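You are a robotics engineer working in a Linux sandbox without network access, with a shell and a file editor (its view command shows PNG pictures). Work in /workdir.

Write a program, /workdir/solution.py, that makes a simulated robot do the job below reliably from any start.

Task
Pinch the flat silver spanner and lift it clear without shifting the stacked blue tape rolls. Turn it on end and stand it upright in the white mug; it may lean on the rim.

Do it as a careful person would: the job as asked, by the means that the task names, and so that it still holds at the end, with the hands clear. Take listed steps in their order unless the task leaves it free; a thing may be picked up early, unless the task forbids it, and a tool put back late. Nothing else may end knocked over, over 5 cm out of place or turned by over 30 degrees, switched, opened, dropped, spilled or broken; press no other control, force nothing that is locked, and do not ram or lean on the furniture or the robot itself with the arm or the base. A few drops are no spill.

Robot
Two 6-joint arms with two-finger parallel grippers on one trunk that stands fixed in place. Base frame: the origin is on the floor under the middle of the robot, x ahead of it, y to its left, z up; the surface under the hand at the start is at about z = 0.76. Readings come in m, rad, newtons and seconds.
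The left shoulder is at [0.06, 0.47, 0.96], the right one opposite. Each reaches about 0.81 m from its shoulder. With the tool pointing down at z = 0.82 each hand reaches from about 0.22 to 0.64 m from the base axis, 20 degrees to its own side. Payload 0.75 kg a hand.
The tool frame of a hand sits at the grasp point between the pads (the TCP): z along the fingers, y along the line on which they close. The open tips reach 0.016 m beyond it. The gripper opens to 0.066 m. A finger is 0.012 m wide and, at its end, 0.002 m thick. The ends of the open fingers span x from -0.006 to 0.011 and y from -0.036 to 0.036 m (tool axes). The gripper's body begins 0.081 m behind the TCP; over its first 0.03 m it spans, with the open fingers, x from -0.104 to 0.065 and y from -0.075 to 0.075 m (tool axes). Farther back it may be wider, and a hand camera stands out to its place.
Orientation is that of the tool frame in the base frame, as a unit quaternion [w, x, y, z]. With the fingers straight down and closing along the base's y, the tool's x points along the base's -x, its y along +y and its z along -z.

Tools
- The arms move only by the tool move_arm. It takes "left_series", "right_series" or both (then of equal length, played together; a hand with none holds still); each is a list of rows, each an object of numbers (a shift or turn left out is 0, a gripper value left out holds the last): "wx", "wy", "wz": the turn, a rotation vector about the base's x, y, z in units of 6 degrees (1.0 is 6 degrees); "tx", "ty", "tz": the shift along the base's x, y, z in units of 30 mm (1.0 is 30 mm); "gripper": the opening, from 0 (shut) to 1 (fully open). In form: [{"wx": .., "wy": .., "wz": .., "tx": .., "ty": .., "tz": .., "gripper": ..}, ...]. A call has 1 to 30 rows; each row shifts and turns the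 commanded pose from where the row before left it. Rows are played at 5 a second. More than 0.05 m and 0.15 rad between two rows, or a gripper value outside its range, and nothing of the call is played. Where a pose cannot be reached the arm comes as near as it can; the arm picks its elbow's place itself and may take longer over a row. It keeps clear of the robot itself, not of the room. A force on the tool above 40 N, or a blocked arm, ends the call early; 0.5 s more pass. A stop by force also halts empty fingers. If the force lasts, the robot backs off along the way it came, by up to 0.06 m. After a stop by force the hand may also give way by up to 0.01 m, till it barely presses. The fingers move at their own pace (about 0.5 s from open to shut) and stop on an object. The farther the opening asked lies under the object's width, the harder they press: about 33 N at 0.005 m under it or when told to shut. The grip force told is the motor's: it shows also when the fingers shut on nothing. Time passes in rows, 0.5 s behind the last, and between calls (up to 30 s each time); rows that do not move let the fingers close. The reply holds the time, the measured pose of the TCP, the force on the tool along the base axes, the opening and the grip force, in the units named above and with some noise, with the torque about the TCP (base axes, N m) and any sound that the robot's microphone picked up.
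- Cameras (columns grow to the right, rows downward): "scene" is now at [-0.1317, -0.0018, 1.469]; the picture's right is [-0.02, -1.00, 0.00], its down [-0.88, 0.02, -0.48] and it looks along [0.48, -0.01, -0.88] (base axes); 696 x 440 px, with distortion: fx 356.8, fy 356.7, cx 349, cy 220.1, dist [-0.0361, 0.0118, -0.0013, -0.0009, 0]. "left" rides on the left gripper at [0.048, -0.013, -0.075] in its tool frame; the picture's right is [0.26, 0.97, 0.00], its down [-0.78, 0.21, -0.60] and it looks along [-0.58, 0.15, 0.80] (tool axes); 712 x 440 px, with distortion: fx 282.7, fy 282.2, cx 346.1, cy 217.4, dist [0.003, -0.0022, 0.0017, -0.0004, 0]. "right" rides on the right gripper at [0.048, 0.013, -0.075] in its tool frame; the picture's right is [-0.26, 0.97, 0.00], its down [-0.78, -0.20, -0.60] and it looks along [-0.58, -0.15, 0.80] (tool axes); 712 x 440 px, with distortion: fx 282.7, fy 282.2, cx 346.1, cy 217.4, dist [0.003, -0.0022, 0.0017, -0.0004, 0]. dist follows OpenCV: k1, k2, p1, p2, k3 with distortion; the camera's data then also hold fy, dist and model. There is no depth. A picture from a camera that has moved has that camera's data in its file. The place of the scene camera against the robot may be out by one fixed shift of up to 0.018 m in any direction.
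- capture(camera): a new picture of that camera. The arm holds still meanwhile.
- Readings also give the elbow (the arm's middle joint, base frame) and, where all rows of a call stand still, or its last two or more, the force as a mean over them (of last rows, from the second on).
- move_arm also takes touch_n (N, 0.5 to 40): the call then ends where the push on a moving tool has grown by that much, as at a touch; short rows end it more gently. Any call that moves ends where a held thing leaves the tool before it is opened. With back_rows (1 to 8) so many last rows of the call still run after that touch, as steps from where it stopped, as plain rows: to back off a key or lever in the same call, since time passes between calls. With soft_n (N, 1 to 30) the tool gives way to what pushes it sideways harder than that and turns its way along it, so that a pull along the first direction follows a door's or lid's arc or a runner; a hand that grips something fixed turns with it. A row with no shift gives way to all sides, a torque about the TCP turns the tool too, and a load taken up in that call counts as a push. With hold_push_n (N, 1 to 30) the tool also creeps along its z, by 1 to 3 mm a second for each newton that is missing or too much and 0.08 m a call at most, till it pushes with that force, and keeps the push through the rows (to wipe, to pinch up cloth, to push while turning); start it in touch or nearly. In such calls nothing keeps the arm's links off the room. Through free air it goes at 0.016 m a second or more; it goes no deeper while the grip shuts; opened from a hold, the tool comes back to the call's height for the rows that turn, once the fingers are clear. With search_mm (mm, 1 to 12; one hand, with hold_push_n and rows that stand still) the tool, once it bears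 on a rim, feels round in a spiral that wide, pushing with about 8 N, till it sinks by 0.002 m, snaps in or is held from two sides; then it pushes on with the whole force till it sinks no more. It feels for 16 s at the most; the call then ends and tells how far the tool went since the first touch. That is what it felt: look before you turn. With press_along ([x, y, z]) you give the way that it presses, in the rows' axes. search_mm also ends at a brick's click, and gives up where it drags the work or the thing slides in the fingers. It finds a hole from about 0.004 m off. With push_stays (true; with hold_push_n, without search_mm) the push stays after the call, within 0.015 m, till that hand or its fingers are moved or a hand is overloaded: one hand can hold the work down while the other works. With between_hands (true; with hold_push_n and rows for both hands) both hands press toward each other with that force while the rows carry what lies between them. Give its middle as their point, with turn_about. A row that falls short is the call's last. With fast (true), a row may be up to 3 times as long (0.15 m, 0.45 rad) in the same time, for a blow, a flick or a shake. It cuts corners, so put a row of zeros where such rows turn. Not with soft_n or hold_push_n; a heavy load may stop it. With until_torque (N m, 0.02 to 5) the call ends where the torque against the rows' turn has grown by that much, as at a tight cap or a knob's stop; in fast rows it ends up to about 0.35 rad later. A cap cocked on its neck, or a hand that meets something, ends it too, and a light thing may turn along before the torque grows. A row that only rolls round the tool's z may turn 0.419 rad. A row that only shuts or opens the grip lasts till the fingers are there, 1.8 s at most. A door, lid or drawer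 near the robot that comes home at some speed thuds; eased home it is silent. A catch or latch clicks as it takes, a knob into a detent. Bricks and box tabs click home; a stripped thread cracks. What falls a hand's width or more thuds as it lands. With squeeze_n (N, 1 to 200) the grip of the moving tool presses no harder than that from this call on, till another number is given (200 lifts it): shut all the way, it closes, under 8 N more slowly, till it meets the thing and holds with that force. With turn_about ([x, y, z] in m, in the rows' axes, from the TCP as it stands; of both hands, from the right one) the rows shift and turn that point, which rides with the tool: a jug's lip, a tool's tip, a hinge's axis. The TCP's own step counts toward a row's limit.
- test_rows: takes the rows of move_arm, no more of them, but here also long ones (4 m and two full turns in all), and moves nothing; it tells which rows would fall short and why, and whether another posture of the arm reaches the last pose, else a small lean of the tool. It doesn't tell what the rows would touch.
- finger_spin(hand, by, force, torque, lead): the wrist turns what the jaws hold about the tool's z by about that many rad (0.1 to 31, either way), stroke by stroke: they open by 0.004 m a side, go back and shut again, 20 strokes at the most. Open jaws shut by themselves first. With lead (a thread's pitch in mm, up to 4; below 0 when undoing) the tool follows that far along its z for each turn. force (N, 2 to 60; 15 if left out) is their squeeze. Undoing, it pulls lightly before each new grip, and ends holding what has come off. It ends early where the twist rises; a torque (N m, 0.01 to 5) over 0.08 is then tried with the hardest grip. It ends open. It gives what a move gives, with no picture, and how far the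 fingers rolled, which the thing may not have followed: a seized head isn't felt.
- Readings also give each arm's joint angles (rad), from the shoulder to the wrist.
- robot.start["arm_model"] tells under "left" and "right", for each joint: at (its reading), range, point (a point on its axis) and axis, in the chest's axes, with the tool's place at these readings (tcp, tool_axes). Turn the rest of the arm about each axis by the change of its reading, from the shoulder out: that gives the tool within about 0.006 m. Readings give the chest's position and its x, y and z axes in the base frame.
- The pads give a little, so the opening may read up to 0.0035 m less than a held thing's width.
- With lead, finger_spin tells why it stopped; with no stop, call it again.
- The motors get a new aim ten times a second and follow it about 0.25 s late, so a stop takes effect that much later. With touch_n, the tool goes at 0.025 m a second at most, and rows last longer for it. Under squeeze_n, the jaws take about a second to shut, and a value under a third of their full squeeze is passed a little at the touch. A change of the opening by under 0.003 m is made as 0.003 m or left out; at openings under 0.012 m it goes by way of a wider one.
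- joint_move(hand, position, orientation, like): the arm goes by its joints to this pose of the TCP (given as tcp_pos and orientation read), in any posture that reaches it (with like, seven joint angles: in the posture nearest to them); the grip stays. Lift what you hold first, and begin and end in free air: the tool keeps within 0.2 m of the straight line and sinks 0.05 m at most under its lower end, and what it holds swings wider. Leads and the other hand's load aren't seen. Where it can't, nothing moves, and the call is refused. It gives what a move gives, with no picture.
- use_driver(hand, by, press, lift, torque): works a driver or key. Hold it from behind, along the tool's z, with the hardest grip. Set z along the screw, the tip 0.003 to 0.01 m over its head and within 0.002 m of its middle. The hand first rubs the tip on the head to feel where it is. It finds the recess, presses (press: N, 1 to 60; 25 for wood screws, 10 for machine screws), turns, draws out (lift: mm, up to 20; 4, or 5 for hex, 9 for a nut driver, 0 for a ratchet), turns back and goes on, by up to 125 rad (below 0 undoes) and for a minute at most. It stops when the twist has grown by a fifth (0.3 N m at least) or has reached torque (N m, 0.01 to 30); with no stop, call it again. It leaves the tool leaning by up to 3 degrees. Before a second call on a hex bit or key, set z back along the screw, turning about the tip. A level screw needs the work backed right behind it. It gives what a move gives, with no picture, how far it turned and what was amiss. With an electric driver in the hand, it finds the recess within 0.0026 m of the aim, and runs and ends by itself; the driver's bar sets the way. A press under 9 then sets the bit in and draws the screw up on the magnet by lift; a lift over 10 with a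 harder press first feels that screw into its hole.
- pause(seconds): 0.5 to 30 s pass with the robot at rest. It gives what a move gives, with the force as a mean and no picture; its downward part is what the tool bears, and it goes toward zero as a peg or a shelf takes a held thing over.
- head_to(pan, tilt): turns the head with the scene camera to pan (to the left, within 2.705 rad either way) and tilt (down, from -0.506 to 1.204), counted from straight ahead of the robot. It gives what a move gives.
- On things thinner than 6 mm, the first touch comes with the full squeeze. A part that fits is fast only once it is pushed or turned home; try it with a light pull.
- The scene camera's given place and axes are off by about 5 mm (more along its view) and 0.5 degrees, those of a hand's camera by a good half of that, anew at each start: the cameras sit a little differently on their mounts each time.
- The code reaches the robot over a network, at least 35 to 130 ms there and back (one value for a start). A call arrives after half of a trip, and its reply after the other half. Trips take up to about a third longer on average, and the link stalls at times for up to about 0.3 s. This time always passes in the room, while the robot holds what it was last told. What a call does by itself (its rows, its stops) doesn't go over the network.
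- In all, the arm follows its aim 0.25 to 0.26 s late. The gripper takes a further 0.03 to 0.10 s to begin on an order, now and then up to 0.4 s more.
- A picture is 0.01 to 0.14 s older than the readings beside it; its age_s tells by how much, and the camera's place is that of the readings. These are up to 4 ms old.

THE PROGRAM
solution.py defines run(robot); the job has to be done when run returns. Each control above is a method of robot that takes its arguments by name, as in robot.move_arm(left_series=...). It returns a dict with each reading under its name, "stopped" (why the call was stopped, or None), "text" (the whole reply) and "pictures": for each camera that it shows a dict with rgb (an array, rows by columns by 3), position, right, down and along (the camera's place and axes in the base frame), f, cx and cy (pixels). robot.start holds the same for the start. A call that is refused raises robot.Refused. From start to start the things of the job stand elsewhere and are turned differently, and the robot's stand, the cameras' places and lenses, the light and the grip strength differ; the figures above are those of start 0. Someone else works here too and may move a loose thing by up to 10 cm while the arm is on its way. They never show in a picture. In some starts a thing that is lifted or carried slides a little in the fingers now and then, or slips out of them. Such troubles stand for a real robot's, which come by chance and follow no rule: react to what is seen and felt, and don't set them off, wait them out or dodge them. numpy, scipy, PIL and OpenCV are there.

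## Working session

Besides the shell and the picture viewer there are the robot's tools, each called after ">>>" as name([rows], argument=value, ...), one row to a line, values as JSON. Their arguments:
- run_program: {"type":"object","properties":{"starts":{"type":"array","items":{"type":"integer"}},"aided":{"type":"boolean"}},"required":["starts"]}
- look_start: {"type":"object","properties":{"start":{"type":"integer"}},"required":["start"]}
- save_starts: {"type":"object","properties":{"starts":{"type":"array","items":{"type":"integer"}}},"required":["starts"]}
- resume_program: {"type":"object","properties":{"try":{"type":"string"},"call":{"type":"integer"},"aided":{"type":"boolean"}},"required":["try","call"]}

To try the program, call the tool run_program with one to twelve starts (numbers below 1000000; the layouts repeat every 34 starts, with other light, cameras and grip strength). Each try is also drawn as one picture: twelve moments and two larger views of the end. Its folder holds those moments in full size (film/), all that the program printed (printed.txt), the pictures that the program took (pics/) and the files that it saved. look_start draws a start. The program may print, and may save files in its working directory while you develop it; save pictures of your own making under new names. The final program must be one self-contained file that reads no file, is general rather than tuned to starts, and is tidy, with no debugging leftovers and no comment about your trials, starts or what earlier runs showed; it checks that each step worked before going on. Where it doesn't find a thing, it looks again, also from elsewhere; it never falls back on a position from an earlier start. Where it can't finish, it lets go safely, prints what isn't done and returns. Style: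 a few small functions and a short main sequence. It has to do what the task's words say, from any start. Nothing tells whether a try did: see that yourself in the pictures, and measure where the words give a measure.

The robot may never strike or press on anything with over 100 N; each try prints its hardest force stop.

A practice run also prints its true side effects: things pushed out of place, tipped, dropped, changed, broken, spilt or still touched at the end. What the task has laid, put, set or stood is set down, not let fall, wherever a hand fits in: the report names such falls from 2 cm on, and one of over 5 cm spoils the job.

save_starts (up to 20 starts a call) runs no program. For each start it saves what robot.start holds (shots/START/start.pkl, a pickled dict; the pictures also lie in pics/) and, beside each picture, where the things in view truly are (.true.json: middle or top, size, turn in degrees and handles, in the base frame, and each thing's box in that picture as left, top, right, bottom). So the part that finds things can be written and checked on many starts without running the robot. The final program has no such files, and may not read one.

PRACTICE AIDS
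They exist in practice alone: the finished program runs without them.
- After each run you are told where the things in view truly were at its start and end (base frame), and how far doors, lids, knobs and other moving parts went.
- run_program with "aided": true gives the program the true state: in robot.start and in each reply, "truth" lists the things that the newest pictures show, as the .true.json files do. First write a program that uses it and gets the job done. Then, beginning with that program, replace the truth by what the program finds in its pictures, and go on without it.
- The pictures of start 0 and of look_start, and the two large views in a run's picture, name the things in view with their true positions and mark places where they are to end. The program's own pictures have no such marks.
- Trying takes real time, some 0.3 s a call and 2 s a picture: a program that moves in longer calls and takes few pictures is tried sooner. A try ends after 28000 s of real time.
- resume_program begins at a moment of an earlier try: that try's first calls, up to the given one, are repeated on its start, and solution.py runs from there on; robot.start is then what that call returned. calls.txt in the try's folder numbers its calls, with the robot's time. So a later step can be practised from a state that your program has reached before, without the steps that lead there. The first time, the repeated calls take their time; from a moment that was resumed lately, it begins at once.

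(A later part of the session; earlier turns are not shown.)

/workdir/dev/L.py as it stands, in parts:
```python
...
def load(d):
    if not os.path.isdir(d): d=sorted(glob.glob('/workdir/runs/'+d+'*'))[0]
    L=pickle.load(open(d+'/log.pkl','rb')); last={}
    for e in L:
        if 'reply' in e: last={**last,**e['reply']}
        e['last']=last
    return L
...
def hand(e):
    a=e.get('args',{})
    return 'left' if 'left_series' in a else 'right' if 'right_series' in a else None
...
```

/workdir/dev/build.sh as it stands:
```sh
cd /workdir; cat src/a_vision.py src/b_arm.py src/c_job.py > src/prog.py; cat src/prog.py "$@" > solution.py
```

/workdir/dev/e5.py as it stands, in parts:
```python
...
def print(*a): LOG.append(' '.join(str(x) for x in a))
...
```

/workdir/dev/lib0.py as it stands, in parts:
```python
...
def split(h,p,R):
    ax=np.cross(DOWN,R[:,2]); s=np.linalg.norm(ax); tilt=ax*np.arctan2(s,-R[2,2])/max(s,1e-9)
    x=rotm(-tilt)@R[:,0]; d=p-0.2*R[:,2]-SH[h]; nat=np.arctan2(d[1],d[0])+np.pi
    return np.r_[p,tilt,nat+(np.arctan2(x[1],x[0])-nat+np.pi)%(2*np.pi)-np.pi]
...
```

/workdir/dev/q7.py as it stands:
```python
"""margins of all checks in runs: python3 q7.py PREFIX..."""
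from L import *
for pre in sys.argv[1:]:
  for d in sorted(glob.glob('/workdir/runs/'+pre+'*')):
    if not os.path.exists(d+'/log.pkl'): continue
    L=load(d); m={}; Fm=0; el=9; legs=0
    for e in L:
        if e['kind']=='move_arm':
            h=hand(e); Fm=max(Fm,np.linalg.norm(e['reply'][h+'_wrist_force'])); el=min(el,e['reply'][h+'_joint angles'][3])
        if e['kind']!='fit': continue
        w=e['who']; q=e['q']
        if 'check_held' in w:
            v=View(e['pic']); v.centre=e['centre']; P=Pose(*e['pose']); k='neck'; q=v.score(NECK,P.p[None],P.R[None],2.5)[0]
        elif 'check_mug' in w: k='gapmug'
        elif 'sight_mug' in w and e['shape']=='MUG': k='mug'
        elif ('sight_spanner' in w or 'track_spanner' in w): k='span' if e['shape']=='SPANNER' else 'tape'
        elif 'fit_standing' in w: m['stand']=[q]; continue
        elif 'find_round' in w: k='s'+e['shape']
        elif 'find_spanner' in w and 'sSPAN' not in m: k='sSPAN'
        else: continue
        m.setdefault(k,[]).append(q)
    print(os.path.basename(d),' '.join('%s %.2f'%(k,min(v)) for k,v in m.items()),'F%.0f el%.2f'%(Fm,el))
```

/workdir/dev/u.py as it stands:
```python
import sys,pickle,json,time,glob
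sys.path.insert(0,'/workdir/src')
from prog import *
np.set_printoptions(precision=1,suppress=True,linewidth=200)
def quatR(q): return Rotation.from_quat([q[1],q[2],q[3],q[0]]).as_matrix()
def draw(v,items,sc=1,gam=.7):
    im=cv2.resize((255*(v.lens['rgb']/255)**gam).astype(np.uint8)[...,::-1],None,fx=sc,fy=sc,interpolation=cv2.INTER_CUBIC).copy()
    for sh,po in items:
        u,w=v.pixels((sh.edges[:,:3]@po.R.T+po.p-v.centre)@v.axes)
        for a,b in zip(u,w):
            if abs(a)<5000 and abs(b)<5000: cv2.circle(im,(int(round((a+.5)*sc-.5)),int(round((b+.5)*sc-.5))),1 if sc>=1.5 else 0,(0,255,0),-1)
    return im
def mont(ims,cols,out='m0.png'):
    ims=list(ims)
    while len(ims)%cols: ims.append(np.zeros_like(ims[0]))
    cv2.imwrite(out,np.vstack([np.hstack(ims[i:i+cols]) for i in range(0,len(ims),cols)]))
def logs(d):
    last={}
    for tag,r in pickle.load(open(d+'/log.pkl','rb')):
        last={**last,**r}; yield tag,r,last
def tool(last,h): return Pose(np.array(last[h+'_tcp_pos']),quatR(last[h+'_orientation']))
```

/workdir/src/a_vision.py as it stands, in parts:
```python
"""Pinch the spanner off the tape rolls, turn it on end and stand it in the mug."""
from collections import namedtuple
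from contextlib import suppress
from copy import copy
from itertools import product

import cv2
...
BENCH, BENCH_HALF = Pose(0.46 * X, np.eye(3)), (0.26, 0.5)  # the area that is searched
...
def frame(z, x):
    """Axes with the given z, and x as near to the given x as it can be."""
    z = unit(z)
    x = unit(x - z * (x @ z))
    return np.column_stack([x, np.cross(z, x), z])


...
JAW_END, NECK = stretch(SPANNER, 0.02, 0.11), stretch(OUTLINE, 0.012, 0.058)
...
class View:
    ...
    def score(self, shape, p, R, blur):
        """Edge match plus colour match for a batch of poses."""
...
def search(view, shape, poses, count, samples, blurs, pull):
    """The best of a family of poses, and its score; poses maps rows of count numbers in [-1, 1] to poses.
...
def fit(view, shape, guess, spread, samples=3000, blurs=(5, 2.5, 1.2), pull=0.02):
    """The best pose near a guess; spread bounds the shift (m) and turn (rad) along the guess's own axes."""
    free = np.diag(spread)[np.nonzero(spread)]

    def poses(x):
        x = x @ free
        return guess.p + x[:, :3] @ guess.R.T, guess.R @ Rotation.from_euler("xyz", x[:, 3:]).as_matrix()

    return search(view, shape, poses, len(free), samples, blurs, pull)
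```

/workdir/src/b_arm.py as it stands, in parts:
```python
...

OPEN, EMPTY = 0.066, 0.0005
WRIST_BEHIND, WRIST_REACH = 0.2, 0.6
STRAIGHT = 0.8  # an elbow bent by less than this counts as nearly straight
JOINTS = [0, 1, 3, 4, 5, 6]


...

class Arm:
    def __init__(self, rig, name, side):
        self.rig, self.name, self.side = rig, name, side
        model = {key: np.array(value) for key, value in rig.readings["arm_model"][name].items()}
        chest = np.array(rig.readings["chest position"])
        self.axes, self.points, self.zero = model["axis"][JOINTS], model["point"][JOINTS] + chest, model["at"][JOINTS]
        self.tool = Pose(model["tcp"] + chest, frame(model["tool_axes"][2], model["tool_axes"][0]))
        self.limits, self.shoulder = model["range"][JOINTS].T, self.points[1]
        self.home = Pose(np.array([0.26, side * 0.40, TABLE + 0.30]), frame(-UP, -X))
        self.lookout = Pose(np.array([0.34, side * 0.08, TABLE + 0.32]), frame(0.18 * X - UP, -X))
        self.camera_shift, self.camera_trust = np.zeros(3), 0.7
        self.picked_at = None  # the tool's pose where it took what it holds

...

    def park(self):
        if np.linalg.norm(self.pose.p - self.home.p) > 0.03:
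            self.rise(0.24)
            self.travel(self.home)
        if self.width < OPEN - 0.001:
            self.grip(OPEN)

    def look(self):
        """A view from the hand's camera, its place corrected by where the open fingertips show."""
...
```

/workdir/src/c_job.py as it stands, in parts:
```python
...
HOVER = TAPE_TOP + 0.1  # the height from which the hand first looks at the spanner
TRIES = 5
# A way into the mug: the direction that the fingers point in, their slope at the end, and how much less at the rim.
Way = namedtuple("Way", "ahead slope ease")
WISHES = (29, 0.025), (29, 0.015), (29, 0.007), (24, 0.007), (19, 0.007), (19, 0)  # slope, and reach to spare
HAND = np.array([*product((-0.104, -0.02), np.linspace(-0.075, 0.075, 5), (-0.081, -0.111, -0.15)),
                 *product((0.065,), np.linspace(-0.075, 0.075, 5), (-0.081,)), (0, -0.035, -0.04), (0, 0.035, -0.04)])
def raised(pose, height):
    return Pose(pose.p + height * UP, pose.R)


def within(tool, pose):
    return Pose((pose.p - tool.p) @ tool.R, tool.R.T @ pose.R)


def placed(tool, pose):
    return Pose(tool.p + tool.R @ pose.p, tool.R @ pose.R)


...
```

```bash
cd /workdir/dev && cat > q13.py <<'E'
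from L import *
for pre in sys.argv[1:]:
  for d in sorted(glob.glob('/workdir/runs/'+pre+'*')):
    L=load(d); up=[]; F=[]
    for e in L:
        if e['kind']=='move_arm':
            h=hand(e); f=np.array(e['reply'][h+'_wrist_force']); w=e['who'].split('/')
            if 'move' in w: up.append((round(float(f[2]),1),w[-4]))
            F.append((round(float(np.linalg.norm(f))),w[-4],round(e['reply'][h+'_joint angles'][3],2)))
    print(d[-12:],max(up),max(F))
E
OMP_NUM_THREADS=1 python3 q13.py 024 029 030; OMP_NUM_THREADS=1 python3 q7.py 030
```

```text
/024_start75 (7.2, 'travel') (31, 'rise', 0.81)
/024_start81 (5.4, 'travel') (30, 'travel', 0.88)
/024_start88 (7.1, 'travel') (26, 'travel', 1.2)
/024_start89 (8.2, 'travel') (25, 'travel', 1.2)
/024_start99 (7.6, 'travel') (33, 'travel', 0.83)
029_start102 (7.7, 'travel') (32, 'travel', 0.83)
029_start104 (6.0, 'straddle') (20, 'travel', 1.64)
029_start109 (6.9, 'travel') (31, 'travel', 0.84)
029_start112 (6.7, 'travel') (25, 'straddle', 1.06)
029_start115 (6.0, 'travel') (30, 'travel', 0.84)
029_start122 (7.7, 'travel') (26, 'straddle', 0.98)
029_start123 (7.4, 'travel') (31, 'travel', 0.81)
029_start128 (5.3, 'straddle') (24, 'travel', 1.19)
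029_start130 (7.5, 'travel') (25, 'travel', 1.17)
029_start131 (8.5, 'travel') (24, 'straddle', 1.02)
030_start115 sTAPE 0.91 sMUG 1.01 sSPAN 0.76 mug 0.97 tape 0.51 span 0.82 neck 0.58 gapmug 0.28 stand 0.91 F31 el0.76
030_start122 sTAPE 0.92 sMUG 0.97 sSPAN 0.71 mug 1.07 tape 0.59 span 0.82 neck 0.81 gapmug 0.18 stand 0.98 F26 el0.76
030_start123 sTAPE 0.87 sMUG 0.93 sSPAN 0.67 mug 0.94 tape 0.50 span 0.89 neck 0.78 gapmug 0.34 stand 1.00 F33 el0.60
030_start128 sTAPE 1.05 sMUG 0.96 sSPAN 0.68 mug 1.02 tape 0.53 span 0.91 neck 0.51 gapmug 0.31 stand 1.01 F32 el0.81Traceback (most recent call last):
  File "/workdir/dev/q13.py", line 9, in <module>
    F.append((round(float(np.linalg.norm(f))),w[-4],round(e['reply'][h+'_joint angles'][3],2)))
                                              ~^^^^
IndexError: list index out of range
```

```bash
cd /workdir && sh dev/build.sh && sed -n '/^# -* finding things/,$p' solution.py
```

```text
# ---------------------------------------------------------------- finding things

COARSE = 8, 4, 2, 1.2  # blurs for things that fill much of the picture


def find_round(view, shape, height):
    """The top of the mug or of the tape anywhere on the bench, or None."""
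    top, match = fit(view, shape, raised(BENCH, height), [*BENCH_HALF, 0, 0, 0, 0], 16000, (2.5, 1.2), 0)
    return top if match > 0.65 else None


def fit_standing(view, mug):
    """The best pose of a spanner that has its ring on the mug's floor and leans on the far half of the rim."""
    def poses(x):
        foot = np.c_[0.028 * x[:, :2], np.full(len(x), -MUG_DEPTH)]
        along = unit(0.033 * np.c_[np.cos(1.8 * x[:, 2]), np.sin(1.8 * x[:, 2]), np.zeros(len(x))] - foot)
        angles = np.c_[1.8 * x[:, 3], -np.arcsin(along[:, 2]), np.arctan2(along[:, 1], along[:, 0])]
        return mug.p + foot + HALF_LENGTH * along, Rotation.from_euler("xyz", angles).as_matrix()

    return search(view, JAW_END, poses, 4, 10000, (2, 1), 0)


def find_spanner(view, mug, tape):
    """The spanner on the tape, in the mug or anywhere on the table; or None."""
    on_tape, match = fit(view, SPANNER, raised(tape, ON_TAPE), [0.04, 0.04, 0, 0, 0, np.pi], 12000, (2, 1), 0)
    if match > 0.53:
        return on_tape
    anywhere = raised(BENCH, TABLE + 0.005), [*BENCH_HALF, 0, 0, 0, np.pi]
    lying, match = fit(view.news or view, SPANNER, *anywhere, 100000, (2, 1), 0)
    if view.news:
        standing, standing_match = fit_standing(view.news, mug)
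        if standing_match > max(0.5, match - 0.1):
            return standing
    return lying if match > (0.42 if view.news else 0.75) else None


def lookouts(rig):
    """Views of the bench: from the head and then, while more are wanted, from each hand."""
    yield rig.overview()
    for arm in rig.arms:
        arm.travel(arm.lookout)
        view = arm.look()
        arm.park()
        yield view


def survey(rig):
    """The poses of the spanner, the mug's rim and the tape's top."""
    for view in lookouts(rig):
        tape = find_round(view, TAPE, TAPE_TOP)
        mug = tape and find_round(view.beside(tape.p, TAPE_RADIUS), MUG, MUG_RIM)
        spanner = mug and find_spanner(view, mug, tape)
        if spanner:
            return spanner, mug, tape
    raise Setback("no camera shows the spanner together with the mug and the tape")


def refit(view, shape, guess, spread, *effort, least=0.6):
    """A thing near where it was seen. A poor match, or one at the edge of a wide search, means that it has gone."""
    pose, match = fit(view, shape, guess, spread, *effort)
    strayed = abs(within(guess, pose).p[:2]) > 0.9 * np.maximum(spread[:2], 0.02)
    if match < least or strayed.any():
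        raise Setback(f"the {shape.name} is not where it was seen")
    return pose


def sight_spanner(view, spanner, tape):
    """The spanner and the tape as the hand first sees them. The tape gives the height of a spanner on it."""
    if not lies_on(tape, spanner):
        return refit(view, SPANNER, raised(spanner, 0.02), [0.06, 0.06, 0.045, 0, 0.5, 0.4], 60000, COARSE), tape
    seen = refit(view, TAPE, tape, [0.055, 0.055, 0.03, 0.15, 0.15, 0], 6000, COARSE)
    return refit(view, SPANNER, placed(seen, within(tape, spanner)), [0.025, 0.025, 0, 0, 0, 0.25]), seen


def track_spanner(view, spanner, tape):
    """The spanner and the tape from nearer by, where the fingers hide much of the tape."""
    if not lies_on(tape, spanner):
        return refit(view, SPANNER, spanner, [0.012, 0.012, 0.012, 0, 0.06, 0.06]), tape
    seen = refit(view, TAPE, tape, [0.015, 0.015, 0.009, 0.045, 0.045, 0], 6000, COARSE, least=0.35)
    return refit(view, SPANNER, placed(seen, within(tape, spanner)), [0.001, 0.005, 0, 0, 0, 0.06]), seen


def check_held(arm, view, held):
    """The spanner's pose in the tool frame, as it shows between the fingers now."""
    if arm.width < EMPTY:
        raise Setback("the spanner has slipped from the pinch")
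    before = placed(arm.pose, held)
    now, _ = fit(view, OUTLINE, before, [0.02, 0.003, 0.025, 0.08, 0.45, 0.1], 9000, pull=0.1)
    for spanner in (now, before):
        if view.score(NECK, spanner.p[None], spanner.R[None], 2.5)[0] > 0.38:
            return within(arm.pose, spanner)
    raise Setback("the spanner has swung round in the pinch")


def check_mug(arm, view, mug):
    """The rim as it shows through the gap between the fingers; a faint one counts only where it was before."""
    seen, match = fit(view.through_gap(arm.pose, arm.width), MUG, mug, [0.04, 0.04, 0, 0, 0, 0], 3000, (4, 2, 1.2))
    if match < (0.35 if np.linalg.norm(seen.p - mug.p) < 0.01 else 0.6):
        raise Setback("the mug is no longer under the spanner")
    return seen


# ---------------------------------------------------------------- the steps

def sight_mug(arm, mug, entry):
    """The rim as this arm finds it, in the posture in which it will set the spanner in."""
    arm.travel(arm.over(entry, 0.015))
    return refit(arm.look(), MUG, mug, [0.055, 0.055, 0.025, 0.1, 0.1, 0], 6000, COARSE)


def hover(arm, spanner, tape, tilt):
    """Bring the open hand over the spanner and find it from there."""
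    tool = pinch_pose(spanner, tilt)
    back = 0.1 * np.tan(tilt + 0.3) * spanner.R[:, 0]
    arm.travel(arm.over(Pose(tool.p + back, tool.R), HOVER - tool.p[2]))
    return sight_spanner(arm.look(), spanner, tape)


def approach_pose(arm, spanner, tilt, height):
    """The pinch pose raised by a height, or by a little less if the hand has sunk that far already."""
    tool = pinch_pose(spanner, tilt)
    return raised(tool, np.clip(arm.pose.p[2] - tool.p[2], height - 0.008, height))


def straddle(arm, spanner, tape, tilt):
    """Bring the fingers down on both sides of the shank, correcting by eye on the way."""
    arm.grip(STRADDLE)
    stages = (0.06, 0.01), (0.03, 0.003), (0.016, 0.003)  # height and slack; the last dips into the tape's hole
    for height, slack in stages[:3 if lies_on(tape, spanner) else 2]:
        for _ in range(4):
            arm.move(approach_pose(arm, spanner, tilt, height), 0.7 * slack, pace=0.012, tries=1)
            spanner, tape = track_spanner(arm.look(), spanner, tape)
            miss = abs(within(approach_pose(arm, spanner, tilt, height), arm.pose).p * [0.7, 1, 0.6]).max()
            if miss < slack:
                break
        if miss > slack + 0.004:
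            raise Setback("the fingers did not get over the spanner")
    arm.feel_down(arm.pose.p[2] - pinch_pose(spanner, tilt).p[2])
    spanner, _ = track_spanner(arm.look(), spanner, tape)
    if abs(within(spanner, arm.pose).p[1]) > 0.009:
        raise Setback("the fingers did not get round the spanner")
    return spanner


def pinch_and_lift(arm, spanner):
    """Shut the fingers and lift the spanner clear. Returns its pose in the tool frame."""
    lying, in_plane = within(arm.pose, spanner), np.array([1, 0, 1])
    arm.picked_at = arm.pose
    arm.grip(0.0)
    arm.step(0.055 * UP, pace=0.012)
    expected = Pose(lying.p * in_plane, frame(lying.R[:, 2] * in_plane, lying.R[:, 0] * in_plane))
    return check_held(arm, arm.look(), expected)


def turn_over_mug(arm, held, mug, tape):
    """Turn the spanner on end with its ring over the mug. Returns how it is held and the tool's pose to sink to."""
    way = way_in(arm, held, mug.p, tape)
    arm.rise(0.18)
    arm.travel(arm.over(mug_poses(held, mug.p, way)[0], 0.015))
    for slack in (0.007, 0.007, 0.008, 0.01, 0.012):
        view = arm.look()
        held, mug = check_held(arm, view, held), check_mug(arm, view, mug)
        if not arm.reaches(mug_poses(held, mug.p, way), 0):
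            way = way_in(arm, held, mug.p, tape)
        entry, floor = mug_poses(held, mug.p, way)
        if arm.near(raised(entry, arm.pose.p[2] - entry.p[2]), slack):
            return held, floor
        arm.move(entry, slack=0.005, tries=3)
    raise Setback("the spanner did not come over the mug")


def stand_in_mug(arm, held, floor):
    """Lower the spanner until the mug's floor bears it, let go and draw the hand away."""
    for height in (0.06, 0.008):
        arm.move(raised(floor, height), pace=0.012, tries=2)
        now = check_held(arm, arm.look(), held)
        floor, held = raised(floor, floor.R[2] @ (ring(held) - ring(now))), now
    arm.feel_down(0.025, push=4)
    if arm.pose.p[2] > floor.p[2] + 0.02:
        raise Setback("the spanner is caught above the mug's floor")
    arm.step(0.008 * UP)
    arm.picked_at = None
    arm.grip(STRADDLE)
    arm.move(raised(arm.pose, 0.03), slack=0.01, pace=0.008)
    arm.step(-0.07 * floor.R[:, 2] + 0.04 * UP, opening=OPEN)


def clear_hand(arm):
    """Lay down what the hand still holds where it was picked up, and park the arm."""
    if arm.picked_at and arm.width > EMPTY:
        arm.rise(0.24)
        arm.travel(arm.over(arm.picked_at, HOVER - arm.picked_at.p[2]))
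        arm.move(raised(arm.picked_at, 0.015), pace=0.012)
        arm.feel_down(arm.pose.p[2] - arm.picked_at.p[2], push=6)
        arm.grip(0.02)
    arm.picked_at = None
    arm.park()


def move_spanner(rig, spanner, mug, tape):
    arm, tilt, entry = choose(rig.arms, spanner, mug, tape)
    mug = sight_mug(arm, mug, entry)
    spanner, tape = hover(arm, spanner, tape, tilt)
    spanner = straddle(arm, spanner, tape, tilt)
    held = pinch_and_lift(arm, spanner)
    held, floor = turn_over_mug(arm, held, mug, tape)
    stand_in_mug(arm, held, floor)


def run(robot):
    rig = Rig(robot)
    for tries_left in range(TRIES, -1, -1):
        try:
            for arm in rig.arms:
                clear_hand(arm)
            spanner, mug, tape = survey(rig)
            if spanner.R[2, 0] > np.cos(45 * DEG):
                print("Done: the spanner stands in the mug.")
                return
            if tries_left:
                move_spanner(rig, spanner, mug, tape)
        except Setback as setback:
            print(f"Setback: {setback}.")
    print("Not done: the spanner is not seen standing in the mug.")
```

```bash
cd /workdir && python3 - <<'E'
def sub(path, pairs):
    s=open(path).read()
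    for a,b in pairs:
        assert s.count(a)==1,(path,s.count(a),a)
        s=s.replace(a,b)
    open(path,'w').write(s)
sub('src/a_vision.py',[
('''"""Pinch the spanner off the tape rolls, turn it on end and stand it in the mug."""
''','''"""Pinch the spanner off the tape rolls, turn it on end and stand it in the mug.

Things are found by fitting their outlines to the pictures: first from the head, then from the working hand.
A step that fails raises Setback; the hands are then cleared and the job begins again with a new look.
"""
'''),
('''    """The best pose near a guess; spread bounds the shift (m) and turn (rad) along the guess's own axes."""
''','''    """The best pose near a guess, and its score.

    spread bounds the shift (m) and turn (rad) along the guess's own axes; pull favours poses nearer to the guess.
    """
'''),
])
sub('src/b_arm.py',[
('''OPEN, EMPTY = 0.066, 0.0005
WRIST_BEHIND, WRIST_REACH = 0.2, 0.6
''','''OPEN, EMPTY = 0.066, 0.0005  # the grip's width when fully open, and when shut on nothing
WRIST_BEHIND, WRIST_REACH = 0.2, 0.6  # the wrist's distance from the TCP, and its greatest from the shoulder
'''),
('JOINTS = [0, 1, 3, 4, 5, 6]\n','JOINTS = [0, 1, 3, 4, 5, 6]  # those of the seven angles in the readings that move\n'),
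('''class Arm:
    def __init__''','''class Arm:
    """One arm with its gripper and camera."""

    def __init__'''),
('''    def park(self):
''','''    def park(self):
        """Go aside, out of the head's view of the bench, and open the fingers."""
'''),
('''        self.camera_shift, self.camera_trust = np.zeros(3), 0.7
''','''        self.camera_shift, self.camera_trust = np.zeros(3), 0.7  # replaced by any fit of the fingers that scores better
'''),
])
sub('src/c_job.py',[
('''TRIES = 5
''',''),
('''HAND = np.array(''','''# Points on the gripper's body and on the knuckles, in the tool frame.
HAND = np.array('''),
('''def within(tool, pose):
''','''def within(tool, pose):
    """A pose in the frame of another; placed() is the reverse."""
'''),
('''# ---------------------------------------------------------------- the steps

''','''# ---------------------------------------------------------------- the steps

TRIES = 5


'''),
('''    top, match = fit(view, shape, raised(BENCH, height), [*BENCH_HALF, 0, 0, 0, 0], 16000, (2.5, 1.2), 0)
''','''    top, match = fit(view, shape, raised(BENCH, height), [*BENCH_HALF, 0, 0, 0, 0], 16000, (2.5, 1.2), pull=0)
'''),
('search(view, JAW_END, poses, 4, 10000, (2, 1), 0)','search(view, JAW_END, poses, count=4, samples=10000, blurs=(2, 1), pull=0)'),
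('np.pi], 12000, (2, 1), 0)','np.pi], 12000, (2, 1), pull=0)'),
('100000, (2, 1), 0)','100000, (2, 1), pull=0)'),
('''def move_spanner(rig, spanner, mug, tape):
''','''def move_spanner(rig, spanner, mug, tape):
    """One try at the whole job."""
'''),
])
E
sh dev/build.sh && awk 'length>120{print FILENAME": "FNR": "length}' solution.py; wc -l solution.py; grep -n "open(\|pickle\|truth\|_DEV" solution.py; cd dev && OMP_NUM_THREADS=1 timeout 300 python3 replay.py 029_start102 029_start122
```

```text
763 solution.py
Done: the spanner stands in the mug.
029_start102 62 62 worst 0.28 move_spanner/straddle/move/step/play end
Done: the spanner stands in the mug.
029_start122 55 55 worst 1.31 move_spanner/turn_over_mug/travel/move/step/play end
```

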